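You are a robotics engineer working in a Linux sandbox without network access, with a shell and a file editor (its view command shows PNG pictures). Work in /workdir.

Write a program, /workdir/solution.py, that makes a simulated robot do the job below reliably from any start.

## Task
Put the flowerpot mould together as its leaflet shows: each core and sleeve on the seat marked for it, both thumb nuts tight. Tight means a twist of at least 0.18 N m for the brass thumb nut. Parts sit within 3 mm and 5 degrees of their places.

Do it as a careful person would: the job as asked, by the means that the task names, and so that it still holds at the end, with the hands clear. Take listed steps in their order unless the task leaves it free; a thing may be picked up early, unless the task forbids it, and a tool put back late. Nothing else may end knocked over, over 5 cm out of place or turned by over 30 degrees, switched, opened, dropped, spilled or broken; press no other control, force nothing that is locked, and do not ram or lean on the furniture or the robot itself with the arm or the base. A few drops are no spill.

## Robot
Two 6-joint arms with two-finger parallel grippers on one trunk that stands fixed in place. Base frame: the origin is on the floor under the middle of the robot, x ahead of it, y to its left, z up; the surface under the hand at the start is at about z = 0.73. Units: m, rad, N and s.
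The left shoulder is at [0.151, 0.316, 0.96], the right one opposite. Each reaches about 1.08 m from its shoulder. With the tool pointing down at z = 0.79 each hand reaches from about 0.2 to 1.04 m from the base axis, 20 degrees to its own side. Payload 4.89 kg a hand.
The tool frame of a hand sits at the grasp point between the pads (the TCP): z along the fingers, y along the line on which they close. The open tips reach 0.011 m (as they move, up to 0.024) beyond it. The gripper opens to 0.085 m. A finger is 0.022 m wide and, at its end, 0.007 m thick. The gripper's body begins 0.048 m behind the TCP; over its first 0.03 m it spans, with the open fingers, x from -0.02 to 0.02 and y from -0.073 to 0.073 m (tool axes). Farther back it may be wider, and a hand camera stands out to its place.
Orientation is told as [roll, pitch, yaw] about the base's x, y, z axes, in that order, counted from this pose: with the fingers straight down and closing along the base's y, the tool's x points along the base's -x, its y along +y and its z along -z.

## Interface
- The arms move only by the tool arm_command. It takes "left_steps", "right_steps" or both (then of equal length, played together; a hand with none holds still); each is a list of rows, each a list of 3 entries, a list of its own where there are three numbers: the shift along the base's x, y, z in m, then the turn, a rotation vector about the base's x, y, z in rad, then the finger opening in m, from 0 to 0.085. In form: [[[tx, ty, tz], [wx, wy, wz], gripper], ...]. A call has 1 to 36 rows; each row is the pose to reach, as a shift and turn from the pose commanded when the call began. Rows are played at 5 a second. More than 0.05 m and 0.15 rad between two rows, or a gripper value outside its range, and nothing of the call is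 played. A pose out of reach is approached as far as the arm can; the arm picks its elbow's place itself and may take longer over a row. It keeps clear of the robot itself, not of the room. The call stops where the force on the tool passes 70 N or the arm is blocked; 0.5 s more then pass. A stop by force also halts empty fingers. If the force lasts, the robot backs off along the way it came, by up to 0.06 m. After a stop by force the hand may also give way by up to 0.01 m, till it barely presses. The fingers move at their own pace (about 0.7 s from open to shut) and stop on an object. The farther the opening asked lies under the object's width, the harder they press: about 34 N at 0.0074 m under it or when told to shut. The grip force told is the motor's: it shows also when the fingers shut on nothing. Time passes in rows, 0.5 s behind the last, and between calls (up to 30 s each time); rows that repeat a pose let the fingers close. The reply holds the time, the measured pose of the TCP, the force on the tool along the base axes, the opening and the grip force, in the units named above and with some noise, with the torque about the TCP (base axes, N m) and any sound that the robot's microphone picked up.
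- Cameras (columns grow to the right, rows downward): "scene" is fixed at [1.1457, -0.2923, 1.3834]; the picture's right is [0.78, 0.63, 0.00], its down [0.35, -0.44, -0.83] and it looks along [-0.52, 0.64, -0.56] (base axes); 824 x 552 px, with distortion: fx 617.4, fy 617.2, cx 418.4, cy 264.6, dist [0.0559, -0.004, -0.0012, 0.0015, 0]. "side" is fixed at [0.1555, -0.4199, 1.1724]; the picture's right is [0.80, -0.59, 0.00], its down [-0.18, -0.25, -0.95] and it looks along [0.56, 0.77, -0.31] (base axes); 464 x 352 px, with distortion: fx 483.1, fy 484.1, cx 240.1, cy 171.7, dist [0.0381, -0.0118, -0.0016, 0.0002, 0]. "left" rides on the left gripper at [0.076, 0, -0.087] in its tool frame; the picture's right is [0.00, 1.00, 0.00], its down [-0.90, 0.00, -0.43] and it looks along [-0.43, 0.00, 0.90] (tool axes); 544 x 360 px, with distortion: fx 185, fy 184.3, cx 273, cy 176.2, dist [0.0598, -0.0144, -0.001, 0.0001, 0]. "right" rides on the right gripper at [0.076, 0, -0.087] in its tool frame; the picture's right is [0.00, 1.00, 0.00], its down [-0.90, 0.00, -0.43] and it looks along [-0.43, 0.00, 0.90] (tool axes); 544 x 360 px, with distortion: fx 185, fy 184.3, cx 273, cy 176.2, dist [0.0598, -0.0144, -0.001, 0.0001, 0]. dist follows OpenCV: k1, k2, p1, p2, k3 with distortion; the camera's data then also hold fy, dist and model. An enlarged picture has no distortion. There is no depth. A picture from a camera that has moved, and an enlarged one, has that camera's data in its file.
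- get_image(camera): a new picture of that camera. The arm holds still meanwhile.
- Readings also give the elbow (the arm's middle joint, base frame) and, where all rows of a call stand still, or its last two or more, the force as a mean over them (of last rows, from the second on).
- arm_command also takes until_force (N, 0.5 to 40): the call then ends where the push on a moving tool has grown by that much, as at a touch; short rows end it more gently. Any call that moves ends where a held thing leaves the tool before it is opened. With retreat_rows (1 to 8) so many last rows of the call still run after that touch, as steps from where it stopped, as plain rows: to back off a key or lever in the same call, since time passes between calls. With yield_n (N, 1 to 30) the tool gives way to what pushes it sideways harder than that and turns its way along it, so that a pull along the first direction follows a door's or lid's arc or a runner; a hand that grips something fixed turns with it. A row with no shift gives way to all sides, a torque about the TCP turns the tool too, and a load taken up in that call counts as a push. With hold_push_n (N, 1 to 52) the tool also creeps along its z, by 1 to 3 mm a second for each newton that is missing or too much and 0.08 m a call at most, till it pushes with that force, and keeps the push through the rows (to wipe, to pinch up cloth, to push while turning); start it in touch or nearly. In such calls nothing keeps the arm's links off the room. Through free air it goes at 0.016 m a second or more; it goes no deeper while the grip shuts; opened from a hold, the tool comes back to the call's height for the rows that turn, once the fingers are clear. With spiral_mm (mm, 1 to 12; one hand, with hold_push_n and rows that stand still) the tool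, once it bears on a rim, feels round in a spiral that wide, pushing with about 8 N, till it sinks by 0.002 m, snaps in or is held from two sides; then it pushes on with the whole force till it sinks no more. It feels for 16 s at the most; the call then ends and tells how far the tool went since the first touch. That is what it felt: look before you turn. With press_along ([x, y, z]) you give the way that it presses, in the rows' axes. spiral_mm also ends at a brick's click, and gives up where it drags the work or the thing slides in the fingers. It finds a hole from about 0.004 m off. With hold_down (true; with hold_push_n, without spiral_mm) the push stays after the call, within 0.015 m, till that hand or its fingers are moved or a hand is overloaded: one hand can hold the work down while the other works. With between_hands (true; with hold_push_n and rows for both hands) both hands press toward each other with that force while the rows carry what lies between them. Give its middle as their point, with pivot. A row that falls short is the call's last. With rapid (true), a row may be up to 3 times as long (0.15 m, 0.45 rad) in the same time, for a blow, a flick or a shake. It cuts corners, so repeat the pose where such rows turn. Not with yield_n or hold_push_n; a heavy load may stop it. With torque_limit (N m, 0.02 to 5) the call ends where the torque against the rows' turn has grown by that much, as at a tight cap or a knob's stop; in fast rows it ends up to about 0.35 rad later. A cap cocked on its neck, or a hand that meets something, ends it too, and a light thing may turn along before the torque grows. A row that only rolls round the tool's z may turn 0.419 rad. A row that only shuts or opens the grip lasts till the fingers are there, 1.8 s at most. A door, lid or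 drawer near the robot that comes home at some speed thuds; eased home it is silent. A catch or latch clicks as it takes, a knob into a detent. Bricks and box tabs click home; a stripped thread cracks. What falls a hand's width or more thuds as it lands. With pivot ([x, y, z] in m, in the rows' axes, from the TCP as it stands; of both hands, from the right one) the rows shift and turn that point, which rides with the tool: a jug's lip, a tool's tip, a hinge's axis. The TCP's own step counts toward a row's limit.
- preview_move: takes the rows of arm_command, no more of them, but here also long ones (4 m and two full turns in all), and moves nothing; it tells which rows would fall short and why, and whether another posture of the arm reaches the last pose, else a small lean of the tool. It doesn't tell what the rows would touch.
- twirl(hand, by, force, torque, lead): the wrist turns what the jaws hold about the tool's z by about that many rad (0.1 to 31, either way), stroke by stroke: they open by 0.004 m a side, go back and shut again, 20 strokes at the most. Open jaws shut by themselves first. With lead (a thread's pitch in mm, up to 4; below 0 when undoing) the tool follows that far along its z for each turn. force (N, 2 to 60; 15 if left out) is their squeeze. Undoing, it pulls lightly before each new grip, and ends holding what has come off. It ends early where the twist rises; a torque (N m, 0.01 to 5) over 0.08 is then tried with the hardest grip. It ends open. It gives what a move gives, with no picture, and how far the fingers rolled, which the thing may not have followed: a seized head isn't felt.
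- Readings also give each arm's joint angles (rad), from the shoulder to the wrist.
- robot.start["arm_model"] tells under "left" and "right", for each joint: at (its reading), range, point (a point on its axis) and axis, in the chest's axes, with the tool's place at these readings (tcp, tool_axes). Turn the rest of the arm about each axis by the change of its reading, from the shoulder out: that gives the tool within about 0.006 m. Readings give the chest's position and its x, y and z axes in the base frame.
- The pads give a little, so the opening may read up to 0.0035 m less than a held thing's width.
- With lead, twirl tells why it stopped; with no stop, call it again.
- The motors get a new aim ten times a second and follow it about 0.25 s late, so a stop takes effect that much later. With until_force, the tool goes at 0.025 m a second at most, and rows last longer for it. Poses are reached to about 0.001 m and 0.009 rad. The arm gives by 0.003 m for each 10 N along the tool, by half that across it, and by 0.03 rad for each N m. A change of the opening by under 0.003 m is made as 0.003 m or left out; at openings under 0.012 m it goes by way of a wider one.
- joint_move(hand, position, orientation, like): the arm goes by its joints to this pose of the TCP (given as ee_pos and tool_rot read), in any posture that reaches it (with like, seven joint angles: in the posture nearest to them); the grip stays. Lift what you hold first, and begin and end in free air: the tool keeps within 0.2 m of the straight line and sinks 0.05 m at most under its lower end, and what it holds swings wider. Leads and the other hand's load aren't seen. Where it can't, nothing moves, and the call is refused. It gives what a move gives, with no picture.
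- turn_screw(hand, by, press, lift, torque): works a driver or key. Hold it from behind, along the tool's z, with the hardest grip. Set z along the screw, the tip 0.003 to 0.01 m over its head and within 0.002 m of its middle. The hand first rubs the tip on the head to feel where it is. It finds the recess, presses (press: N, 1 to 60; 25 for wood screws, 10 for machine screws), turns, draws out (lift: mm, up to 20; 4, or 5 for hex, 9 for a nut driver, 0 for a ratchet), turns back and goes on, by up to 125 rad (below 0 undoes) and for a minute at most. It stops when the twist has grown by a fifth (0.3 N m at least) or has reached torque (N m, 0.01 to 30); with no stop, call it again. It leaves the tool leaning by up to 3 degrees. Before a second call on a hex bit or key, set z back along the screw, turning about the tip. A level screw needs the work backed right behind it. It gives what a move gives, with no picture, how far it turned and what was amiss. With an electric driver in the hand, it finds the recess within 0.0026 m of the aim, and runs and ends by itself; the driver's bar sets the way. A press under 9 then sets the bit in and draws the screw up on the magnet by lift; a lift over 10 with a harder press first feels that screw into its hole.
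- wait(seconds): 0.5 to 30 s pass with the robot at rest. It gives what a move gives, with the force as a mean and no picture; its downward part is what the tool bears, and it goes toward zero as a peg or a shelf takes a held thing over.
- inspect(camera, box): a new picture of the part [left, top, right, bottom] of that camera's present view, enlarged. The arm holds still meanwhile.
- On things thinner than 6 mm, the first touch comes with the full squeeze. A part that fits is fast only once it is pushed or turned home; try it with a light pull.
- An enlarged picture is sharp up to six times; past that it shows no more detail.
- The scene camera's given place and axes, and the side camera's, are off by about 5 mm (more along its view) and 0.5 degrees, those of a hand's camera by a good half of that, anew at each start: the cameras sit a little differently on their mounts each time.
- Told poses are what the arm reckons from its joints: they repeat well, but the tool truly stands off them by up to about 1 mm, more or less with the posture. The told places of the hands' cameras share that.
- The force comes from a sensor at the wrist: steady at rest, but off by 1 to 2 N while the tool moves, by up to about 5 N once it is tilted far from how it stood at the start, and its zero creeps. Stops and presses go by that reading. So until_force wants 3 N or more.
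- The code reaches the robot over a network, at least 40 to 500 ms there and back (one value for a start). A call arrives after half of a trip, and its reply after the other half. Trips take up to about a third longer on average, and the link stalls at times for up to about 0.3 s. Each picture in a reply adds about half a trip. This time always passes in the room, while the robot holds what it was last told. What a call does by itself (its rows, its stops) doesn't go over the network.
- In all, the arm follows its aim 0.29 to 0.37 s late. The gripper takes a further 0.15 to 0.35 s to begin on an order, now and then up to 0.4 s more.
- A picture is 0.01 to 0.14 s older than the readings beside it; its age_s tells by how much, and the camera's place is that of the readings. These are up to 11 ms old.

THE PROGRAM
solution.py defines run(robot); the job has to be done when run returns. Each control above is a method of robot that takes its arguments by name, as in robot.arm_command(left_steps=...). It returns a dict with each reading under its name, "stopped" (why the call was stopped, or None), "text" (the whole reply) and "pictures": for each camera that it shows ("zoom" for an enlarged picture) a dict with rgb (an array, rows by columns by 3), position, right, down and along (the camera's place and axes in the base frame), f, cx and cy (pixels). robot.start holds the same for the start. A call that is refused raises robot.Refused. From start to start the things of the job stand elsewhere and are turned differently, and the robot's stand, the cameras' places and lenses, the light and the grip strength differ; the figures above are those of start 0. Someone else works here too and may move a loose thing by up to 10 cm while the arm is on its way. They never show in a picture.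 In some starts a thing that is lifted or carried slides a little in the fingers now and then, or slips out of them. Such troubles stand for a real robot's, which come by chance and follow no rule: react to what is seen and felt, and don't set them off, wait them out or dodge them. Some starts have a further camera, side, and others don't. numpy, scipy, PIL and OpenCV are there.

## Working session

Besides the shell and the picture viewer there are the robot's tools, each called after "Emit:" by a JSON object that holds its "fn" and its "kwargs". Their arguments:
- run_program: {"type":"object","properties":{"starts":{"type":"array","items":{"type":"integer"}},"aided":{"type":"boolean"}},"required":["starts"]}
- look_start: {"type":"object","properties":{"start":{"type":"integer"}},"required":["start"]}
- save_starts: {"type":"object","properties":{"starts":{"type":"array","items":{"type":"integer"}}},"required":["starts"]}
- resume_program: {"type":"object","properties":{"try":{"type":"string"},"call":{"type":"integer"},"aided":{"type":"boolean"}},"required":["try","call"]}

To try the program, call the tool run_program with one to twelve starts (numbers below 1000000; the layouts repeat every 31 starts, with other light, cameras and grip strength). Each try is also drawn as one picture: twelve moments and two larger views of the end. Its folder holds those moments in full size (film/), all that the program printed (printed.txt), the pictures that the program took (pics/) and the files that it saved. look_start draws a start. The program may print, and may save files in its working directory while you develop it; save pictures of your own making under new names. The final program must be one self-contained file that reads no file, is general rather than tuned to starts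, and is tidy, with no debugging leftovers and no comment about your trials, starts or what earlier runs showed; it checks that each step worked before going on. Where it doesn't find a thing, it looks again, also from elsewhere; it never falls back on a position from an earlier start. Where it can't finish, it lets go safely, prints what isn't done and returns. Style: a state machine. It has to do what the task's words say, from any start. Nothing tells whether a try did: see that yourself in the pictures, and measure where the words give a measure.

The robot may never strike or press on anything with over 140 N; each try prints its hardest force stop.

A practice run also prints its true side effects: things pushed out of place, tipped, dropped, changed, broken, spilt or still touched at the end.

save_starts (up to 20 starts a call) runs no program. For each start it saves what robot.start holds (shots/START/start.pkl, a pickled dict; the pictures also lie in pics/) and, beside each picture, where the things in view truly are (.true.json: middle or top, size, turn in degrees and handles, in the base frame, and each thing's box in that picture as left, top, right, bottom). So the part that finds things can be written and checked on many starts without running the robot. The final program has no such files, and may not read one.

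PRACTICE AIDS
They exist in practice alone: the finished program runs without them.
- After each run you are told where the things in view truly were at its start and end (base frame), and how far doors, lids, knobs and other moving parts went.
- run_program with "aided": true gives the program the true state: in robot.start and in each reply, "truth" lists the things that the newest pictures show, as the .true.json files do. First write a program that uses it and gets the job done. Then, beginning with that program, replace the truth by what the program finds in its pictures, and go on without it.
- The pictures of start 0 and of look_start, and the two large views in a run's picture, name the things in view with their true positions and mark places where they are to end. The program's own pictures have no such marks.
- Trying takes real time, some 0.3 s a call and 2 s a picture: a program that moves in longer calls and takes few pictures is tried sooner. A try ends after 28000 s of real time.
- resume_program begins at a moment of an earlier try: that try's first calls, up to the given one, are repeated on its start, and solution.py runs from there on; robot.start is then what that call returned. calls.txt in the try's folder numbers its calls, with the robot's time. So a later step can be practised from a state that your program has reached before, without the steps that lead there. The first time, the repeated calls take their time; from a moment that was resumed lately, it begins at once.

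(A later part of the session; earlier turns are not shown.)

```bash
cd /workdir && ls -la src dev && wc -l src/* && cat src/00* src/10* src/20*
```

```text
dev:
total 23688
drwxr-xr-x 3 agent agent    4096 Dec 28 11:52 .
drwxr-xr-x 8 agent agent    4096 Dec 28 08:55 ..
-rw-r--r-- 1 agent agent    4096 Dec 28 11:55 a.out
-rw-r--r-- 1 agent agent     367 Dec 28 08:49 a1.py
-rw-r--r-- 1 agent agent     447 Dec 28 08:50 a2.py
-rw-r--r-- 1 agent agent    1050 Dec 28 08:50 a3.py
-rw-r--r-- 1 agent agent    3471 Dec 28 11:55 b.out
-rw-r--r-- 1 agent agent    3623 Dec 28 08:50 ba.py
-rwxr-xr-x 1 agent agent     408 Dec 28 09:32 build.sh
-rw-r--r-- 1 agent agent    1137 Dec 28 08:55 cal7.pkl
-rw-r--r-- 1 agent agent    1935 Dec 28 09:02 e1.py
-rw-r--r-- 1 agent agent    5469 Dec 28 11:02 exp_drop.py
-rw-r--r-- 1 agent agent    1175 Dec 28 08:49 geo.py
-rw-r--r-- 1 agent agent    1902 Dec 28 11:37 lib.py
-rw-r--r-- 1 agent agent    2471 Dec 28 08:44 lib0.py
-rw-r--r-- 1 agent agent  870132 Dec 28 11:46 m.png
-rw-r--r-- 1 agent agent 2719896 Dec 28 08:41 m2.png
-rw-r--r-- 1 agent agent     528 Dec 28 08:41 mont.py
-rw-r--r-- 1 agent agent     494 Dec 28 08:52 rec.py
-rw-r--r-- 1 agent agent     742 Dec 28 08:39 sheet.py
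-rw-r--r-- 1 agent agent 4049363 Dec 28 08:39 sheet0.png
-rw-r--r-- 1 agent agent 4075544 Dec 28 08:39 sheet12.png
-rw-r--r-- 1 agent agent 3934424 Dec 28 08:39 sheet18.png
-rw-r--r-- 1 agent agent 4046445 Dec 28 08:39 sheet24.png
-rw-r--r-- 1 agent agent  635678 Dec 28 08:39 sheet30.png
-rw-r--r-- 1 agent agent 3753769 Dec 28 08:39 sheet6.png
drwxr-xr-x 2 agent agent    4096 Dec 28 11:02 src_v1
-rw-r--r-- 1 agent agent    1035 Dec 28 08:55 t1.py
-rw-r--r-- 1 agent agent    2088 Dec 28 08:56 t2.py
-rw-r--r-- 1 agent agent    2187 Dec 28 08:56 t3.py
-rw-r--r-- 1 agent agent    1506 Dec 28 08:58 t4.py
-rw-r--r-- 1 agent agent     411 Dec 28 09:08 t5.py
-rw-r--r-- 1 agent agent    3141 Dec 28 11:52 t6.py
-rw-r--r-- 1 agent agent    2018 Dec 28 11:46 t7.out
-rw-r--r-- 1 agent agent   10328 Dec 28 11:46 t7.pkl
-rw-r--r-- 1 agent agent    1668 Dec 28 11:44 t7.py
-rw-r--r-- 1 agent agent    3662 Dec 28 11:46 t8.out
-rw-r--r-- 1 agent agent     708 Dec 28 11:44 t8.py
-rw-r--r-- 1 agent agent    4248 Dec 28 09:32 tail.py
-rw-r--r-- 1 agent agent     783 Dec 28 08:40 tr.py
-rw-r--r-- 1 agent agent     356 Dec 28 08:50 x6.pkl

src:
total 104
drwxr-xr-x 2 agent agent  4096 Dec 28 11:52 .
drwxr-xr-x 8 agent agent  4096 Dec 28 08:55 ..
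-rw-r--r-- 1 agent agent  2150 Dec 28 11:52 10_head.py
-rw-r--r-- 1 agent agent  5515 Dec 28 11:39 20_view.py
-rw-r--r-- 1 agent agent  3801 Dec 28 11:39 30_plate.py
-rw-r--r-- 1 agent agent 12401 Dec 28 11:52 40_parts.py
-rw-r--r-- 1 agent agent  6260 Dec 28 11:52 45_astray.py
-rw-r--r-- 1 agent agent 10798 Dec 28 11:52 50_room.py
-rw-r--r-- 1 agent agent 12600 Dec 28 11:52 60_plan.py
-rw-r--r-- 1 agent agent  4394 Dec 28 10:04 70_hand.py
-rw-r--r-- 1 agent agent 18226 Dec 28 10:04 80_job.py
   65 src/10_head.py
  109 src/20_view.py
   80 src/30_plate.py
  287 src/40_parts.py
  121 src/45_astray.py
  218 src/50_room.py
  246 src/60_plan.py
   95 src/70_hand.py
  394 src/80_job.py
 1615 total
"""Puts the flowerpot mould together with the left arm and its hand camera.

The leaflet's order is kept: cores, sleeves, spacers, clamp bar, thumb nuts, pouring cups.
Lengths are in metres, angles in radians, forces in newtons.
"""
from dataclasses import dataclass, field, replace
from enum import Enum, auto
from itertools import product

import cv2
import numpy as np
from scipy.ndimage import maximum_filter1d
from scipy.spatial.transform import Rotation

MM = 0.001
UP = np.array([0.0, 0.0, 1.0])


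# ---------------------------------------------------------------- geometry

def turn(vector):
    return Rotation.from_rotvec(vector).as_matrix()


def rot_z(angle):
    c, s = np.cos(angle), np.sin(angle)
    return np.array([[c, -s, 0.0], [s, c, 0.0], [0.0, 0.0, 1.0]])


def wrap(angle, period=2 * np.pi):
    return (angle + period / 2) % period - period / 2


def unit(vectors):
    return vectors / np.maximum(np.linalg.norm(vectors, axis=-1, keepdims=True), 1e-12)


def flat_distance(a, b):
    return float(np.hypot(a[0] - b[0], a[1] - b[1]))


def circle(radius, z=0.0, centre=(0.0, 0.0), count=32):
    """Points of a level circle, each followed by its tangent."""
    a = (np.arange(count) + 0.5) * 2 * np.pi / count
    return np.stack([centre[0] + radius * np.cos(a), centre[1] + radius * np.sin(a),
                     np.full(count, z), -np.sin(a), np.cos(a), 0 * a], 1)


def segment(a, b, count):
    """Points of a straight edge, short of its ends, each followed by its tangent."""
    a, b = np.asarray(a, float), np.asarray(b, float)
    share = ((np.arange(count) + 1) / (count + 1))[:, None]
    return np.hstack([a + share * (b - a), np.tile(unit(b - a), (count, 1))])


def rectangle(centre, half, z, step):
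    corners = [(centre[0] + sx * half[0], centre[1] + sy * half[1], z)
               for sx, sy in ((-1, -1), (1, -1), (1, 1), (-1, 1))]
    return np.vstack([segment(a, b, max(3, int(flat_distance(a, b) / step)))
                      for a, b in zip(corners, corners[1:] + corners[:1])])


def moved(outline, axes, origin):
    return np.hstack([outline[:, :3] @ axes.T + origin, outline[:, 3:] @ axes.T])


# ---------------------------------------------------------------- pictures

class View:
    """A picture and its camera; `mount` is the camera's shift and turn on its bracket."""

    def __init__(self, picture, mount=None):
        self.rgb = cv2.GaussianBlur(picture["rgb"].astype(np.float32), (0, 0), 0.7)
        self.focal = np.array([picture["f"], picture.get("fy", picture["f"])])
        self.middle = np.array([picture["cx"], picture["cy"]])
        self.dist = picture.get("dist")
        u, _, v = np.linalg.svd(np.array([picture[k] for k in ("right", "down", "along")]))
        self.told = np.array(picture["position"], float), u @ v
        self.remount(np.zeros(6) if mount is None else mount)

    def remount(self, mount):
        position, axes = self.told
        self.position = position + axes.T @ mount[:3]
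        self.axes = turn(mount[3:]) @ axes

    def project(self, points):
        local = (np.asarray(points, float) - self.position) @ self.axes.T
        xy = local[..., :2] / np.maximum(local[..., 2:], 1e-3)
        if self.dist is not None:
            k1, k2, p1, p2 = self.dist[:4]
            x, y = xy[..., 0], xy[..., 1]
            r2 = np.minimum(x * x + y * y, 4.0)
            k = 1 + k1 * r2 + k2 * r2 * r2
            xy = np.stack([x * k + 2 * p1 * x * y + p2 * (r2 + 2 * x * x),
                           y * k + p1 * (r2 + 2 * y * y) + 2 * p2 * x * y], -1)
        return xy * self.focal + self.middle

    def pixel_size(self, point):
        return max(float((np.asarray(point) - self.position) @ self.axes[2]), 0.02) / self.focal[0]

    def inside(self, pixels, border=0.0):
        size = np.array(self.rgb.shape[1::-1]) - 1
        return np.all((pixels >= border) & (pixels <= size - border), -1)

    def sample(self, pixels, how=cv2.INTER_LINEAR):
        grid = pixels.reshape(len(pixels), -1, 2).astype(np.float32)
        found = cv2.remap(self.rgb, grid[..., 0], grid[..., 1], how, borderMode=cv2.BORDER_REPLICATE)
        return found.reshape(pixels.shape[:-1] + (3,))

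    def colours(self, points):
        return self.sample(self.project(points))

    def ground(self, centre, half, step):
        """The level square round `centre` as seen from straight above, and its points."""
        ticks = np.arange(-round(half / step), round(half / step) + 1) * step
        x, y = np.meshgrid(ticks, ticks, indexing="ij")
        points = np.stack([x, y, 0 * x], -1) + centre
        pixels = self.project(points)
        return self.sample(pixels), points, self.inside(pixels)

    def edges(self, outline, reach):
        """The strongest colour step within `reach` of each outline point: pixel, normal, found."""
        pixels = self.project(outline[:, :3])
        along = unit(self.project(outline[:, :3] + 1e-4 * outline[:, 3:]) - pixels)
        normal = np.stack([-along[:, 1], along[:, 0]], 1)
        reach = max(reach / self.pixel_size(outline[:, :3].mean(0)), 2.0)
        steps = np.arange(-np.ceil(2 * reach) - 2, np.ceil(2 * reach) + 3) * 0.5
        probes = (pixels[:, None, None] + steps[None, :, None, None] * normal[:, None, None]
                  + np.array([-1.0, 0.0, 1.0])[None, None, :, None] * along[:, None, None])
        profile = self.sample(probes, cv2.INTER_CUBIC).mean(2)
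        slope = np.linalg.norm(profile[:, 2:] - profile[:, :-2], axis=2)
        steps = steps[2:-2]
        before, here, after = slope[:, :-2], slope[:, 1:-1], slope[:, 2:]
        level = profile[:, 2:-2].mean(2)
        peak = (here >= before) & (here >= after) & (here > 1.5 + 0.02 * level)
        best = np.argmax(peak * here / (level + 40) * np.exp(-0.5 * (steps / reach) ** 2), 1)
        row = np.arange(len(outline))
        a, b, c = before[row, best], here[row, best], after[row, best]
        offset = steps[best] + 0.5 * np.clip(0.5 * (a - c) / np.minimum(a - 2 * b + c, -1e-6), -1, 1)
        hits = pixels + offset[:, None] * normal
        return hits, normal, peak[row, best] & self.inside(hits, 2.5)


def solve(residuals, start, scale, stiffness, rounds=4):
    """Robust Gauss-Newton; `stiffness` ties each unknown to zero change, per unit of residual."""
    x = np.array(start, float)
    tie = np.diag(np.broadcast_to(np.asarray(stiffness, float), x.shape) ** 2)
    for _ in range(rounds):
        r = residuals(x)
        slopes = np.stack([(residuals(x + 1e-6 * e) - r) / 1e-6 for e in np.eye(len(x))], 1)
        weighted = slopes / (1 + (r / scale) ** 2)[:, None]
        x -= np.linalg.solve(weighted.T @ slopes + tie, weighted.T @ r + tie @ (x - start))
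    return x


def misses(view, outline, edges):
    hits, normal, found = edges
    return np.sum((view.project(outline[found, :3]) - hits[found]) * normal[found], 1)


def fit(views, outlines_at, start, reaches, stiffness=1.0):
    """Moves an outline for each view onto its edges; gives the unknowns and the share that lies on one."""
    def residuals(y):
        return np.concatenate([misses(*each) for each in zip(views, outlines_at(y), edges)])

    x = np.array(start, float)
    for reach in reaches:
        outlines = outlines_at(x)
        pixel = views[0].pixel_size(outlines[0][:, :3].mean(0))
        edges = [view.edges(outline, reach) for view, outline in zip(views, outlines)]
        if sum(found.sum() for _, _, found in edges) < 2 * len(x):
            return x, 0.0
        x = solve(residuals, x, max(0.2 * reach / pixel, 0.4), stiffness)
    return x, np.sum(np.abs(residuals(x)) < max(0.3 * MM / pixel, 0.8)) / sum(map(len, outlines))cat: 'src/00*': No such file or directory
```

```bash
cd /workdir && cat src/30* src/40*
```

```text
# ---------------------------------------------------------------- the base plate
# Its frame: origin in the middle seat on the top face, y along the seats, the labels toward -x.

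TABLE_GUESS = 0.73
PLATE_HEIGHT = 0.014
PLATE_MIDDLE, PLATE_HALF = (-0.002, 0.0), (0.032, 0.092)
SEAT_PITCH = 0.043
LABEL_X, LABEL_HALF = -0.027, (0.005, 0.0195)
STUD_Y, STUD_HEIGHT = 0.078, 0.0505
SEATS = (SEAT_PITCH, 0.0, -SEAT_PITCH)
LABEL_COLOURS = ((200, 170, 40), (170, 50, 50), (45, 75, 150))
PLATE_OUTLINE = np.vstack(
    [rectangle(PLATE_MIDDLE, PLATE_HALF, 0.0, 4 * MM)]
    + [rectangle((LABEL_X, y), LABEL_HALF, 0.0, 3 * MM) for y in SEATS]
    + [circle(radius * MM, centre=(0.0, y), count=20) for y, radius in zip(SEATS, (4.0, 5.0, 6.0))])


def plate_outline(pose):
    return moved(PLATE_OUTLINE, rot_z(pose[3]), pose[:3])


def tinted(rgb):
    """Brightness and stressed colour differences, for matching under any light."""
    log = np.log(rgb + 15.0)
    return np.stack([0.6 * log.mean(-1), log[..., 0] - log[..., 1],
                     0.5 * (log[..., 0] + log[..., 1]) - log[..., 2]], -1).astype(np.float32)


def plate_sketch(yaw, step):
    """How the plate looks from above, and which pixels of that count."""
    ticks = np.arange(-round(0.108 / step), round(0.108 / step) + 1) * step
    local = np.stack(np.meshgrid(ticks, ticks, indexing="ij"), -1) @ rot_z(yaw)[:2, :2]
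    beyond = np.max(np.abs(local - PLATE_MIDDLE) - PLATE_HALF, -1)
    sketch = np.where(beyond[..., None] < 0, (165, 168, 172), (55, 72, 62)).astype(np.float32)
    for y, colour, radius in zip(SEATS, LABEL_COLOURS, (4 * MM, 5 * MM, 6 * MM)):
        sketch[np.all(np.abs(local - (LABEL_X, y)) < LABEL_HALF, -1)] = colour
        sketch[np.linalg.norm(local - (0.0, y), axis=-1) < radius] = 90
    sketch, used = tinted(cv2.GaussianBlur(sketch, (0, 0), 0.7)), beyond < 6 * MM
    return (sketch - sketch[used].mean(0)) * used[..., None], used.astype(np.float32)


def match_plate(view, centre, reach, yaws, step):
    """The plate's pose within `reach` of `centre` that matches best, and how well (up to 1)."""
    image, points, _ = view.ground(centre, reach + 0.108, step)
    image = tinted(image)
    best = (None, -1.0)
    for yaw in yaws:
        sketch, used = plate_sketch(yaw, step)
        spread = cv2.matchTemplate((image ** 2).sum(-1), used, cv2.TM_CCORR) - sum(
            cv2.matchTemplate(image[..., k].copy(), used, cv2.TM_CCORR) ** 2 for k in range(3)) / used.sum()
        score = cv2.matchTemplate(image, sketch, cv2.TM_CCORR) / np.sqrt(
            np.maximum(spread, 1.0) * (sketch ** 2).sum())
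        i, j = np.unravel_index(np.argmax(score), score.shape)
        if score[i, j] > best[1]:
            best = (np.append(points[i + len(used) // 2, j + len(used) // 2], yaw), float(score[i, j]))
    return best


def measure_plate(view, guess):
    """The plate's pose as this one view has it, and the share of its outline that is borne out."""
    pose, _ = match_plate(view, guess[:3], 0.025, [guess[3]], 1 * MM)
    return fit([view], lambda x: [plate_outline(x)], pose, np.array([3, 2.2, 1.5, 1, 0.8]) * MM, (20, 20, 20, 2))


def calibrate(views, poses):
    """The camera's mount and the plate's pose that agree with all views, and the median miss."""
    edges = [view.edges(plate_outline(pose), 1 * MM) for view, pose in zip(views, poses)]

    def residuals(x):
        outline = plate_outline(x[6:])
        for view in views:
            view.remount(x[:6])
        return np.concatenate([misses(view, outline, found) for view, found in zip(views, edges)])

    x = np.append(np.zeros(6), np.median(poses, 0))
    for scale in (8.0, 2.0, 0.6):
        x = solve(residuals, x, scale, [100] * 3 + [50] * 3 + [1] * 4)
    return x[:6], x[6:], float(np.median(np.abs(residuals(x))))



# ---------------------------------------------------------------- the parts
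# A part's frame: origin in the middle of the face that it rests on, z up along its axis.

@dataclass(frozen=True, eq=False)
class Kind:
    name: str
    profile: np.ndarray      # (radius, height) of the outside, from the bottom up
    bores: np.ndarray        # radii of the openings in the bottom and the top face
    tint: tuple              # ranges of log(red / green) and log(green / blue)

    @property
    def radius(self):
        return self.profile[:, 0].max()

    @property
    def height(self):
        return self.profile[-1, 1]

    @property
    def peg(self):
        return -self.profile[0, 1]

    @property
    def band(self):
        """The heights between which it is widest; the fingers hold it there."""
        return self.profile[self.profile[:, 0] == self.radius, 1]

    @property
    def lying_tilt(self):
        """The tilt at which it lies on its side: a core rests on its flange and its tip."""
        radius, height = self.profile[-2]
        return np.pi / 2 + np.arctan2(self.radius - radius, max(height - self.band[1], MM))


def kind(name, profile, bores, tint):
    return Kind(name, np.array(profile) * MM, np.array(bores) * MM, tint)


def core(name, peg, flange, top, height):
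    return kind(name, [(peg - 1, -9), (peg, -8), (peg, 0), (flange, 0), (flange, 7), (flange - 1, 8),
                       (flange - 2.2, 8), (top + 0.9, height - 1), (top, height)], (0, 0), YELLOW)


def tube(name, radius, height, bores, tint):
    return kind(name, [(radius, 0), (radius, height)], bores, tint)


YELLOW, RED, BLUE = ((-0.1, 0.45), (0.45, 3)), ((0.45, 3), (-0.4, 0.5)), ((-3, -0.15), (-3, -0.25))
GREY, BLACK = ((-0.2, 0.2), (-0.25, 0.25)), ((-0.25, 0.2), (-0.4, 0.2))
CORES = (core("small core", 4, 9, 4.6, 19), core("medium core", 5, 11, 5.85, 22),
         core("large core", 6, 13, 7.05, 25))
SLEEVES = (tube("yellow sleeve", 15, 34, (9.4, 2.95), YELLOW), tube("red sleeve", 17, 34, (11.4, 2.95), RED),
           tube("blue sleeve", 19, 34, (13.4, 2.95), BLUE))
SPACER = tube("spacer", 8, 34, (4.4, 4.4), GREY)
NUT = kind("thumb nut", [(7, 0), (7, 5), (13, 5), (13, 14)], (3.25, 3.25), YELLOW)
CUP = kind("pouring cup", [(3.8, -9), (4.8, -8), (4.8, 0), (9, 0), (9, 14)], (0, 7.35), GREY)
BAR = tube("clamp bar", 18, 10, (5.1, 5.1), BLACK)
BAR_HALF = (0.091, 0.018)
BAR_HOLES = ((-STUD_Y, 3.4 * MM), (STUD_Y, 3.4 * MM)) + tuple((y, BAR.bores[1]) for y in SEATS)


@dataclass(eq=False)
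class Part:
    kind: Kind
    origin: np.ndarray
    axes: np.ndarray = field(default_factory=lambda: np.eye(3))
    support: float = 0.0     # share of its outline that the pictures bore out

    def at(self, height):
        return self.origin + height * self.axes[:, 2]

    def local(self, points):
        return (points - self.origin) @ self.axes

    @property
    def middle(self):
        return self.at((self.kind.height - self.kind.peg) / 2)

    @property
    def yaw(self):
        return float(np.arctan2(-self.axes[0, 1], self.axes[1, 1]))

    @property
    def tilt(self):
        return float(np.arccos(np.clip(self.axes[2, 2], -1, 1)))

    @property
    def upright(self):
        return self.tilt < 0.01

    @property
    def span(self):
        """Its least and its greatest y."""
        radii, heights = self.kind.profile.T
        along = np.clip(self.axes[1, 2], -1, 1)
        return self.origin[1] + np.array([np.min(heights * along - radii * np.sqrt(1 - along ** 2)),
                                          np.max(heights * along + radii * np.sqrt(1 - along ** 2))])

    @property
    def width(self):
        return float(np.ptp(self.span))

    def end_for_end(self):
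        return Part(self.kind, self.at(self.kind.band.sum()), self.axes @ turn([0.0, np.pi, 0.0]), self.support)


def centred(sort, middle, axes):
    return Part(sort, middle - (sort.height - sort.peg) / 2 * axes[:, 2], axes)


def attitude(tilt, toward):
    """The axes of a round part whose top is tilted toward a level direction; its y stays level."""
    return rot_z(toward) @ turn([0.0, tilt, 0.0])


def top_outline(sort):
    rims = [circle(sort.profile[-1, 0], sort.height, count=40)]
    return np.vstack(rims + [circle(sort.bores[1], sort.height, count=28)] * bool(sort.bores[1]))


def bore_outlines(sort, eye):
    """The rims of the openings that face `eye`."""
    return [circle(bore, height, count=int(bore / (0.4 * MM)) + 12)
            for bore, height, outward in zip(sort.bores, (-sort.peg, sort.height), (-1, 1))
            if bore and outward * unit(eye - height * UP)[2] > 0.2]


def round_outline(sort, eye, with_peg):
    """The rims and flanks of a round part that can be seen from `eye`, in the part's frame."""
    radii, heights = sort.profile.T
    rims = {sort.height: radii[-1], **{height: sort.radius for height in sort.band}}
    if with_peg:
        rims[heights[0]] = radii[0]
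    pieces = [circle(radius, height, count=int(radius / (0.4 * MM)) + 8) for height, radius in rims.items()]
    pieces += bore_outlines(sort, eye)
    toward, away = np.arctan2(eye[1], eye[0]), np.hypot(eye[0], eye[1])
    for (r0, h0), (r1, h1) in zip(sort.profile[:-1], sort.profile[1:]):
        if h1 - h0 > 4 * MM and (h0 >= 0 or with_peg):
            cosine = (r0 + (r1 - r0) / (h1 - h0) * (eye[2] - h0)) / max(away, 1e-6)
            count = int((h1 - h0) * away / np.linalg.norm(eye) / (1.5 * MM)) + 1
            for a in toward + np.arccos(cosine) * np.array([-1, 1]) if abs(cosine) < 0.9 else ():
                pieces.append(segment((r0 * np.cos(a), r0 * np.sin(a), h0), (r1 * np.cos(a), r1 * np.sin(a), h1), count))
    outline = np.vstack(pieces)
    rays = outline[:, None, :3] + unit(eye - outline[:, :3])[:, None] * (np.arange(1, 40) * MM)[:, None]
    depth = np.interp(rays[..., 2], heights, radii, 0, 0) - np.hypot(rays[..., 0], rays[..., 1])
    return outline[depth.max(1) < 0.05 * MM]


def bar_outline(eye):
    """The bar's holes, and on each side the top edge or, if that side shows, the bottom edge."""
    pieces = [circle(radius, BAR.height, (x, 0.0), 16) for x, radius in BAR_HOLES]
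    for axis, count in ((0, 10), (1, 36)):
        for sign in (-1, 1):
            ends = np.zeros((2, 3))
            ends[:, axis] = sign * BAR_HALF[axis]
            ends[:, 1 - axis] = -BAR_HALF[1 - axis], BAR_HALF[1 - axis]
            ends[:, 2] = 0.0 if sign * eye[axis] > BAR_HALF[axis] else BAR.height
            pieces.append(segment(*ends, count))
    return np.vstack(pieces)


def outline_of(part, view, with_peg=False):
    eye = part.local(view.position)
    return bar_outline(eye) if part.kind is BAR else round_outline(part.kind, eye, with_peg)


def refine(views, part, outlines, reaches, stiffness):
    """Fits a part's shift and its turn about its middle, starting from where it is thought to be."""
    def changed(x):
        return centred(part.kind, part.middle + x[:3], turn(x[3:]) @ part.axes)

    def outlines_at(x):
        guess = changed(x)
        return [moved(outline, guess.axes, guess.origin) for outline in outlines]

    x, support = fit(views, outlines_at, np.zeros(6), np.array(reaches) * MM, stiffness)
    return replace(changed(x), support=support)


def best_of(parts):
    return max(parts, key=lambda part: part.support)


# How stiffly a fit keeps a part's x, y, z and its turn about them.
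FREE, FIXED = 10.0, 1e7
STANDING = (FREE, FREE, FIXED, FIXED, FIXED, FIXED)
SLIDING = (FREE, FREE, FIXED, FIXED, FIXED, 1.0)
NEARBY = (4000.0, 4000.0, 4000.0, FIXED, FIXED, 30.0)
TUMBLED = (FREE, FREE, 200.0, 1.0, 1.0, 1.0)


def has_tint(colour, tint):
    red, green, blue = np.moveaxis(np.log(colour + 8.0), -1, 0)
    return ((tint[0][0] < red - green) & (red - green < tint[0][1])
            & (tint[1][0] < green - blue) & (green - blue < tint[1][1]))


def face_matches(view, part):
    """Whether the top face has the part's colour, is even, and is brighter than its opening."""
    sort, bore = part.kind, part.kind.bores[1]
    ring = circle((sort.profile[-1, 0] + bore) / 2, sort.height)
    face = view.colours(moved(ring, part.axes, part.origin)[:, :3])
    hole = view.colours(moved(circle(0.5 * bore, sort.height), part.axes, part.origin)[:, :3])
    colour = np.median(face, 0)
    even = np.percentile(np.linalg.norm(tinted(face) - tinted(colour), axis=1), 75) < 0.4
    hollow = not bore or np.percentile(hole.sum(1), 30) < (0.9 if sort is CUP else 0.7) * colour.sum()
    return has_tint(colour, sort.tint) and even and hollow


def peaks(score, least, apart, count):
    """Indices of the best local maxima."""
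    tops = np.argwhere((score >= cv2.dilate(score, np.ones((2 * apart + 1,) * 2))) & (score > least))
    return [tuple(t) for t in tops[np.argsort(-score[tuple(tops.T)])][:count]]


def edge_field(image):
    """The edges' direction at each pixel as a doubled angle, of length 1 where there is a clear edge."""
    log = np.log(image + 25.0)
    slope = cv2.Sobel(log, -1, 0, 1) + 1j * cv2.Sobel(log, -1, 1, 0)
    doubled = (slope ** 2).sum(-1)
    return doubled / (np.abs(doubled) + 0.08)


def outline_score(edges, outline, step):
    """For each pixel: how well an outline centred there runs along the edges (up to 1)."""
    half = int(np.abs(outline[:, :2]).max() / step) + 2
    kernel = np.zeros((2 * half + 1,) * 2, complex)
    cells = np.round(outline[:, :2] / step).astype(int) + half
    np.add.at(kernel, tuple(cells.T), -(outline[:, 3] + 1j * outline[:, 4]) ** 2 / len(outline))
    return sum(cv2.filter2D(pick(edges).astype(np.float32), -1, pick(kernel).astype(np.float32),
                            borderType=cv2.BORDER_CONSTANT) for pick in (np.real, np.imag))


def find_round(view, sort, centre, reach):
    """The upright parts of one kind that rest at the height of `centre`, within `reach` of it."""
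    top = np.asarray(centre) + sort.height * UP
    step = max(view.pixel_size(top), sort.profile[-1, 0] / 16)
    image, points, seen = view.ground(top, reach + sort.radius + 2 * step, step)
    outline = top_outline(sort)
    score = outline_score(edge_field(image) * seen, outline, step)
    found = []
    for cell in peaks(score, 0.4, 3, 8):
        part = Part(sort, points[cell] - sort.height * UP)
        part = refine([view], part, [outline], (1.2 + step / MM, 0.8, 0.6), STANDING)
        if (part.support > 0.62 and np.abs(part.origin - centre).max() < reach and face_matches(view, part)
                and all(flat_distance(part.origin, other.origin) > sort.radius for other in found)):
            found.append(part)
    return found


BAR_YAWS = np.arange(60) * np.pi / 60


def find_bar(view, centre, reach):
    """The bar, if it lies at the height of `centre` within `reach` of it."""
    step = 1.5 * MM
    image, points, seen = view.ground(np.asarray(centre) + BAR.height * UP, reach + BAR_HALF[0], step)
    edges = edge_field(image) * seen
    outline = bar_outline(UP)
    scores = np.array([outline_score(edges, moved(outline, rot_z(yaw), 0), step) for yaw in BAR_YAWS])
    best = None
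    for cell in peaks(scores.max(0), 0.15, 3, 6):
        part = Part(BAR, points[cell] - BAR.height * UP, rot_z(BAR_YAWS[np.argmax(scores[:, cell[0], cell[1]])]))
        part = refine([view], part, [outline_of(part, view)], (4, 3, 2, 1.2, 0.8), SLIDING)
        face = moved(rectangle((0, 0), (0.085, 0.012), BAR.height, 8 * MM), part.axes, part.origin)[:, :3]
        if (part.support > (best.support if best else 0.55) and np.abs(part.origin - centre).max() < reach
                and has_tint(np.median(view.colours(face), 0), BAR.tint)):
            best = part
    return [best] if best else []


def find(view, sort, centre, reach):
    return find_bar(view, centre, reach) if sort is BAR else find_round(view, sort, centre, reach)


def confirm(view, part):
    """A part measured anew within a few millimetres of its known place; None if it isn't there."""
    if not part.upright:
        outline, stiffness, least = outline_of(part, view, True), NEARBY, 0.35
    elif part.kind is BAR:
        outline, stiffness, least = outline_of(part, view), SLIDING, 0.55
    else:
        outline, stiffness, least = top_outline(part.kind), STANDING, 0.55
    seen = best_of([refine([view], part, [outline], reaches, stiffness) for reaches in ((3, 2, 1.2, 0.6), (1.2, 0.8, 0.6))])
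    return seen if seen.support > least else None
```

```bash
cd /workdir && cat src/45* src/50*
```

```text
# ---------------------------------------------------------------- parts that lie anyhow

def all_attitudes(sort):
    """Axes in even steps over all that look different."""
    if sort is BAR:
        return [rot_z(yaw) for yaw in BAR_YAWS]
    tilts = np.linspace(0.0, np.pi, 13)[:7 if sort is SPACER else 13]
    return [attitude(tilt, toward) for tilt in tilts
            for toward in np.linspace(0.0, 2 * np.pi, int(24 * np.sin(tilt)) + 1, endpoint=False)]


def cast(view, points, height):
    """Where the camera's rays through points meet a level plane."""
    rays = points - view.position
    return view.position + rays * (height - view.position[2]) / rays[..., 2:]


def search(views, sort, centre, reach, rise, attitudes):
    """Spots within `reach` of `centre` and `rise` of its height, and how well each attitude shows at each."""
    step = 2 * MM if sort is BAR else max(sort.height + sort.peg, 2 * sort.radius) / 20
    ticks = [np.arange(-round(half / step), round(half / step) + 1) * step for half in (reach, reach, rise)]
    spots = centre + np.stack(np.meshgrid(*ticks, indexing="ij"), -1)
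    scores = np.zeros((len(attitudes),) + spots.shape[:3], np.float32)
    for view in views:
        cells = np.round((cast(view, spots, centre[2]) - centre)[..., :2] / step).astype(int)
        half = np.abs(cells).max() + (50 if sort is BAR else 16)
        image, _, seen = view.ground(centre, half * step, step / 3)
        edges = edge_field(cv2.blur(image, (3, 3))[::3, ::3]) * seen[::3, ::3]
        for score, axes in zip(scores, attitudes):
            part = centred(sort, centre, axes)
            outline = moved(outline_of(part, view, True), axes, part.origin)
            flat = cast(view, outline[:, :3], centre[2])
            along = unit(cast(view, outline[:, :3] + 1e-4 * outline[:, 3:], centre[2]) - flat)
            score += outline_score(edges, np.hstack([flat - centre, along]), step)[tuple((cells + half).T)].T
    return spots, scores / len(views)


def guesses(sort, spots, scores, attitudes, count):
    """The best-scoring poses that differ clearly in attitude."""
    spots, scores = spots.reshape(-1, 3), scores.reshape(len(attitudes), -1)
    chosen = []
    for k in np.argsort(-scores.max(1)):
        if len(chosen) < count and all(other.axes[:, 2] @ attitudes[k][:, 2] < 0.93 for other in chosen):
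            chosen.append(centred(sort, spots[np.argmax(scores[k])], attitudes[k]))
    return chosen


def polish(views, part, stages=((3, 2), (1.5, 1), (0.8, 0.6))):
    """A tumbled part's pose fitted to the views; its outline is drawn anew at each stage."""
    for reaches in stages:
        part = refine(views, part, [outline_of(part, view, True) for view in views], reaches, TUMBLED)
    return part


def bore_support(views, part):
    """The share of the rims of a part's openings that lies on an edge."""
    on_edge = [np.zeros(1, bool)]
    for view in views:
        for rim in bore_outlines(part.kind, part.local(view.position)):
            rim = moved(rim, part.axes, part.origin)
            edges = view.edges(rim, 1.5 * MM)
            edges[2][edges[2]] = np.abs(misses(view, rim, edges)) * view.pixel_size(part.origin) < 0.5 * MM
            on_edge.append(edges[2])
    return np.concatenate(on_edge).mean()


def colour_share(view, part):
    """The share of a part's picture that has its colour."""
    sort = part.kind
    heights = np.linspace(-sort.peg, sort.height, 12)[1:-1]
    inner = np.vstack([circle(0.5 * np.interp(h, *sort.profile.T[::-1]), h, count=8) for h in heights])
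    return has_tint(view.colours(moved(inner, part.axes, part.origin)[:, :3]), sort.tint).mean()


def spot(view, sort, centre, reach, has_room):
    """What might be a part of this kind in one view; the height of each is only a guess."""
    attitudes = all_attitudes(sort)
    spots, scores = search([view], sort, centre, reach, 0.0, attitudes)
    tint = has_tint(view.colours(spots[:, :, 0]), sort.tint).astype(np.float32)
    score = (scores.max(0)[..., 0] + 0.3 * cv2.blur(tint, (9, 9))) * has_room(spots[:, :, 0])
    found = []
    for i, j in peaks(score, 0.4, 5, 5):
        near = np.s_[max(i - 4, 0):i + 5, max(j - 4, 0):j + 5]
        part = best_of([polish([view], guess)
                        for guess in guesses(sort, spots[near], scores[(slice(None), *near)], attitudes, 8)])
        found.append(replace(centred(sort, cast(view, part.middle, centre[2]), part.axes),
                             support=part.support * colour_share(view, part)))
    return found


def measure(views, lead, has_room):
    """The pose of a part near `lead` as several views have it."""
    sort, attitudes = lead.kind, all_attitudes(lead.kind)
    if sort is BAR:
        attitudes = [rot_z(lead.yaw + yaw) @ turn([0.0, pitch, 0.0]) @ turn([roll, 0.0, 0.0])
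                     for yaw in np.linspace(-0.06, 0.06, 5) for pitch in np.linspace(-0.36, 0.36, 13)
                     for roll in (-0.5, 0.0, 0.5)]
    spots, scores = search(views, sort, lead.middle, 0.016, 0.03, attitudes)
    part = best_of([polish(views, guess) for guess in guesses(sort, spots, scores * has_room(spots), attitudes, 8)])
    nudges = np.vstack([np.eye(3), -np.eye(3)]) * 1.2 * MM
    for _ in range(2):
        part = best_of([part] + [polish(views, replace(part, origin=part.origin + nudge), [(0.8, 0.6, 0.6)])
                                 for nudge in nudges])
    if sort is NUT or sort in SLEEVES:
        part = max(part, polish(views, part.end_for_end(), [(0.8, 0.6)]), key=lambda each: bore_support(views, each))
    part.support *= np.max([colour_share(view, part) for view in views])
    return part


def squared(part):
    """A measured part with its y level, and exactly upright or upside down if it is nearly so."""
    if part.kind is SPACER and part.tilt > np.pi / 2:
        part = part.end_for_end()
    tilt, toward = part.tilt, np.arctan2(part.axes[1, 2], part.axes[0, 2])
    if part.kind is BAR:
        axes = part.axes if abs(part.axes[2, 0]) > 0.02 or tilt > 0.06 else rot_z(part.yaw)
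    else:
        axes = attitude(tilt, toward) if np.sin(tilt) > 0.07 else attitude(np.pi * round(tilt / np.pi), 0.0)
    return replace(centred(part.kind, part.middle, axes), support=part.support)


# ---------------------------------------------------------------- the arm and what it must not touch
# A pose is (x, y, z, roll, lean, yaw) of the left hand's grasp point; a positive lean lifts the camera.

SHOULDER = np.array([0.06, 0.42, 0.96])
UPPER_ARM, FOREARM = 0.425, 0.392
WRIST_BEHIND, WRIST_LINK, WRIST_ASIDE = 0.242, 0.1, 0.134
CAMERA = np.array([0.076, 0.0, -0.087])
CAMERA_PITCH = 0.446
WIDE_OPEN = 0.085
PAD_HALF = 0.011
FINGERS_DOWN = np.diag([-1.0, 1.0, -1.0])


def tool_axes(pose):
    return Rotation.from_euler("xyz", np.asarray(pose)[..., 3:]).as_matrix() @ FINGERS_DOWN


def raised(pose, by):
    return pose + np.array([0.0, 0.0, by, 0.0, 0.0, 0.0])


def posture(poses):
    """For each pose: balls (centre, radius) round the wrist's housings, and whether the joints allow it."""
    axes = tool_axes(poses)
    back = -axes[..., 2]
    wrist = poses[:, :3] + WRIST_BEHIND * back
    x, y, z = (wrist - SHOULDER).T
    span = np.sqrt(np.maximum(x * x + y * y - WRIST_ASIDE ** 2, 1e-6))
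    heading = np.arctan2(y, x) + np.arctan2(WRIST_ASIDE, span)
    ahead = np.stack([np.cos(heading), np.sin(heading), 0 * heading], 1)
    pitch = np.arctan2(np.sum(back * ahead, 1), back[:, 2])
    link = ahead * np.cos(pitch)[:, None] - UP * np.sin(pitch)[:, None]
    stretch = np.hypot(span - WRIST_LINK * np.cos(pitch), z + WRIST_LINK * np.sin(pitch))
    expected = poses[:, 5] - heading
    twist = np.arctan2(np.sum(np.cross(axes[..., 0], link) * back, 1), -np.sum(axes[..., 0] * link, 1))
    allowed = ((np.abs(expected + wrap(twist - expected)) < 2.9) & (np.abs(poses[:, 5] - 0.13) < 2.6)
               & (stretch > 0.17) & (stretch < UPPER_ARM + FOREARM - 0.02))
    knuckle = wrist - WRIST_LINK * link
    centres = np.stack([wrist, knuckle, knuckle + 0.147 * np.cross(UP, ahead)], 1)
    return centres, np.array([0.06, 0.055, 0.05]), allowed


def finger_reach(opening):
    """How far the fingertips stand out beyond the grasp point."""
    return np.sqrt(0.0573 ** 2 - (opening / 2 - 0.0051) ** 2) - 0.0327


def hand_shape(opening):
    """Balls (x, y, z, radius) in the tool's frame that trace the fingers, the body and the camera."""
    inner, tip = opening / 2, finger_reach(opening)
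    contour = np.array([(0.02, 0.0, -0.048), (0.02, 0.015, -0.048), (PAD_HALF, inner, tip - 0.0375),
                        (PAD_HALF, inner, tip), (PAD_HALF, inner + 0.007, tip),
                        (PAD_HALF, inner + 0.014, tip - 0.006), (0.0135, inner + 0.032, tip - 0.04),
                        (0.02, 0.064 + 0.1 * opening, -0.062 - 0.3 * opening)])
    trace = np.vstack([np.linspace(a, b, int(np.linalg.norm(b - a) / 0.007) + 1, endpoint=False)
                       for a, b in zip(contour[:-1], contour[1:])] + [contour[-1:]])
    balls = [(across * x, side * y, z, 0.0)
             for x, y, z in trace for side in (-1, 1) for across in (-1, -0.33, 0.33, 1)]
    balls += [(0.0, 0.0, z, 0.042) for z in np.arange(-0.09, -0.21, -0.03)]
    balls += [(-0.045, y, z, 0.015) for y in (-0.008, 0.008) for z in (-0.092, -0.117)]
    balls += [(0.055, 0.0, -0.103, 0.02), (0.074, 0.0, -0.103, 0.02), (0.086, 0.0, -0.097, 0.02)]
    return np.array(balls)


def robot_balls(poses, shape):
    """For each pose: the centres of the balls round hand and wrist; their radii; whether the joints allow it."""
    centres, radii, allowed = posture(poses)
    points = poses[:, None, :3] + shape[:, :3] @ tool_axes(poses).transpose(0, 2, 1)
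    return np.concatenate([points, centres], 1), np.append(shape[:, 3], radii), allowed


def part_points(part):
    sort = part.kind
    if sort is BAR:
        points = np.vstack([rectangle((0, 0), BAR_HALF, z, 6 * MM) for z in (0.0, sort.height)]
                           + [segment((-BAR_HALF[0], 0, 0), (BAR_HALF[0], 0, 0), 24)])
    else:
        points = np.vstack([circle(radius, z, count=12) for radius, z in sort.profile])[:, :3] @ rot_z(np.pi / 12)
    return points[:, :3] @ part.axes.T + part.origin


def lowest(part):
    return part_points(part)[:, 2].min()


def part_block(part):
    """An upright block round a part: (x, y, yaw, half length, half width, rounding, top)."""
    sort, top = part.kind, part_points(part)[:, 2].max()
    if sort is BAR:
        return (*part.origin[:2], part.yaw, *BAR_HALF, 0.0, top)
    x, y, z = part.axes[:, 2]
    length, rounding = np.hypot(x, y) * (sort.height + sort.peg) / 2, abs(z) * sort.radius
    return (*part.middle[:2], np.arctan2(y, x), length, sort.radius - rounding, rounding, top)


def beside(block, points):
    """The level distance of points from a block's side, negative inside."""
    x, y, yaw, length, width, rounding, _ = block
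    x, y = points[..., 0] - x, points[..., 1] - y
    along = np.abs(x * np.cos(yaw) + y * np.sin(yaw)) - length
    across = np.abs(y * np.cos(yaw) - x * np.sin(yaw)) - width
    beyond = np.sqrt(np.maximum(along, 0) ** 2 + np.maximum(across, 0) ** 2)
    return beyond + np.minimum(np.maximum(along, across), 0) - rounding


def outside(block, points):
    return np.maximum(beside(block, points), points[..., 2] - block[-1])


def overlap(a, b):
    """Whether two parts would take up the same room on the table."""
    a, b = (b, a) if b.kind is BAR else (a, b)
    return beside(part_block(a), b.middle) < b.kind.radius - 3 * MM


# The fixed things of the workplace in the plate's frame: (x, y, half length, half width, rounding, top).
CORE_RACK = (0.035, 0.144, 0.074, 0.022, 0.0, -0.001)
CUP_RACK = (0.035, -0.151, 0.074, 0.020, 0.0, -0.001)
PLATE = (*PLATE_MIDDLE, *PLATE_HALF, 0.0, 0.0)
TABLE = (0.0, 0.0, 1.0, 1.0, 0.0, -PLATE_HEIGHT)
SUPPORTS = (CORE_RACK, CUP_RACK, PLATE, TABLE)
STUDS = tuple((0.0, y, 0.0, 0.0, 0.003, STUD_HEIGHT) for y in (-STUD_Y, STUD_Y))
OTHER_KIT = ((0.0465, -0.37, 0.0625, 0.1, 0.0, 0.102), (0.194, -0.374, 0.032, 0.1, 0.0, 0.125),
             (0.103, -0.359, 0.133, 0.1, 0.0, 0.008))
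WALL_Y = 0.265
LEAFLET_SLOPE = 0.55         # from the upright, away from the robot


class Room:
    """What is known of the workplace: the plate, the leaflet's foot, and the parts."""

    def __init__(self, plate):
        self.origin, self.yaw = plate[:3], plate[3]
        self.axes = rot_z(self.yaw)
        self.table = self.origin[2] - PLATE_HEIGHT
        self.leaflet = (0.22, 0.0)       # x = first + second * y, in the plate's frame
        self.parts = []

    def point(self, x, y, z=0.0):
        return self.origin + self.axes @ (x, y, z)

    def local(self, points):
        return (points - self.origin) @ self.axes

    def support(self, point):
        """The rack, plate or table under a point."""
        x, y, _ = self.local(point)
        return next((s for s in SUPPORTS if abs(x - s[0]) < s[2] and abs(y - s[1]) < s[3]), TABLE)

    def place(self, fixture):
        x, y, *size, top = fixture
        return (*self.point(x, y)[:2], self.yaw, *size, self.origin[2] + top)

    def blocks(self, without=None):
        return ([self.place(fixture) for fixture in SUPPORTS + STUDS + OTHER_KIT]
                + [part_block(part) for part in self.parts if part is not without])

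    def from_walls(self, points):
        """The distance of points from the wall and the leaflet, whichever is nearer."""
        x, y, z = np.moveaxis(self.local(points), -1, 0)
        before = (self.leaflet[0] + self.leaflet[1] * y - x) / np.hypot(1.0, self.leaflet[1])
        return np.minimum(WALL_Y - y, before * np.cos(LEAFLET_SLOPE) + (z + PLATE_HEIGHT) * np.sin(LEAFLET_SLOPE))

    def gaps(self, points, radii=0.0, floor=0.0, without=None):
        """From each ball to the nearest thing; mere points may come close to what is no higher than `floor`."""
        least = self.from_walls(points)
        for block in self.blocks(without):
            counted = np.broadcast_to((radii > 0) | (block[-1] > floor + 2 * MM), least.shape)
            least[counted] = np.minimum(least[counted], outside(block, points[counted]))
        return least - radii

    def clearance(self, poses, shape, floor=0.0, without=None):
        """For each pose: the gap between the robot and the room, negative where it can't be taken."""
        points, radii, allowed = robot_balls(poses, shape)
        return np.where(allowed, self.gaps(points, radii, floor, without).min(1), -1.0)

    def lift_needed(self, poses, shape, margin):
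        """For each pose: how far it must rise to pass over all that comes within `margin` of the robot."""
        points, radii, _ = robot_balls(poses, shape)
        ground = np.max([np.where(beside(block, points) < radii + margin, block[-1], 0.0)
                         for block in self.blocks()], 0)
        return np.max(ground + radii - points[..., 2], 1)

    def solids(self, sort):
        """The blocks that a part of this kind can't be in; it may well be round a stud or a core."""
        return ([self.place(fixture) for fixture in SUPPORTS + OTHER_KIT]
                + [part_block(part) for part in self.parts if not (sort in SLEEVES and part.kind in CORES)])

    def has_room(self, sort, points):
        """Whether the middle of a resting part can be at each point: clear of all, but not far above it."""
        gap = np.min([outside(block, points) for block in self.solids(sort)], 0)
        return (gap > 1 * MM) & (gap < (0.05 if sort is BAR else 0.026)) & (self.from_walls(points) > 4 * MM)

    def rested(self, part):
        """A measured part set down exactly on what is under it; None if it can't be where it was measured."""
        body = np.linspace(part.at(3 * MM), part.at(part.kind.height - 3 * MM), 5)
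        if min(outside(block, body).min() for block in self.solids(part.kind)) < 0.5 * MM:
            return None
        ground = self.place(self.support(part.middle))[-1]
        for foot in [lowest(part)] + [part.origin[2]] * part.upright:
            if abs(foot - ground) < 2.5 * MM:
                return replace(part, origin=part.origin + (ground - foot) * UP)
        return part if self.gaps(part_points(part)).min() < 3 * MM else None


def measure_leaflet(view, room):
    """The line along which the pale leaflet stands on the table, as Room keeps it; None if it doesn't show."""
    offsets, slopes = np.meshgrid(np.arange(0.19, 0.36, 2 * MM), np.arange(-0.3, 0.31, 0.02), indexing="ij")
    y = np.linspace(-0.12, 0.12, 25)
    x = offsets[..., None] + slopes[..., None] * y
    before, behind = (view.colours(np.stack(np.broadcast_arrays(x + shift, y, -PLATE_HEIGHT), -1) @ room.axes.T
                                   + room.origin)[..., 2] for shift in (-3 * MM, 3 * MM))
    step = np.log((behind + 10) / (before + 10))
    score = np.median(step, -1) + 0.2 * step.mean(-1)
    best = np.unravel_index(np.argmax(score), score.shape)
    return (offsets[best], slopes[best]) if score[best] > 0.2 else None
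```

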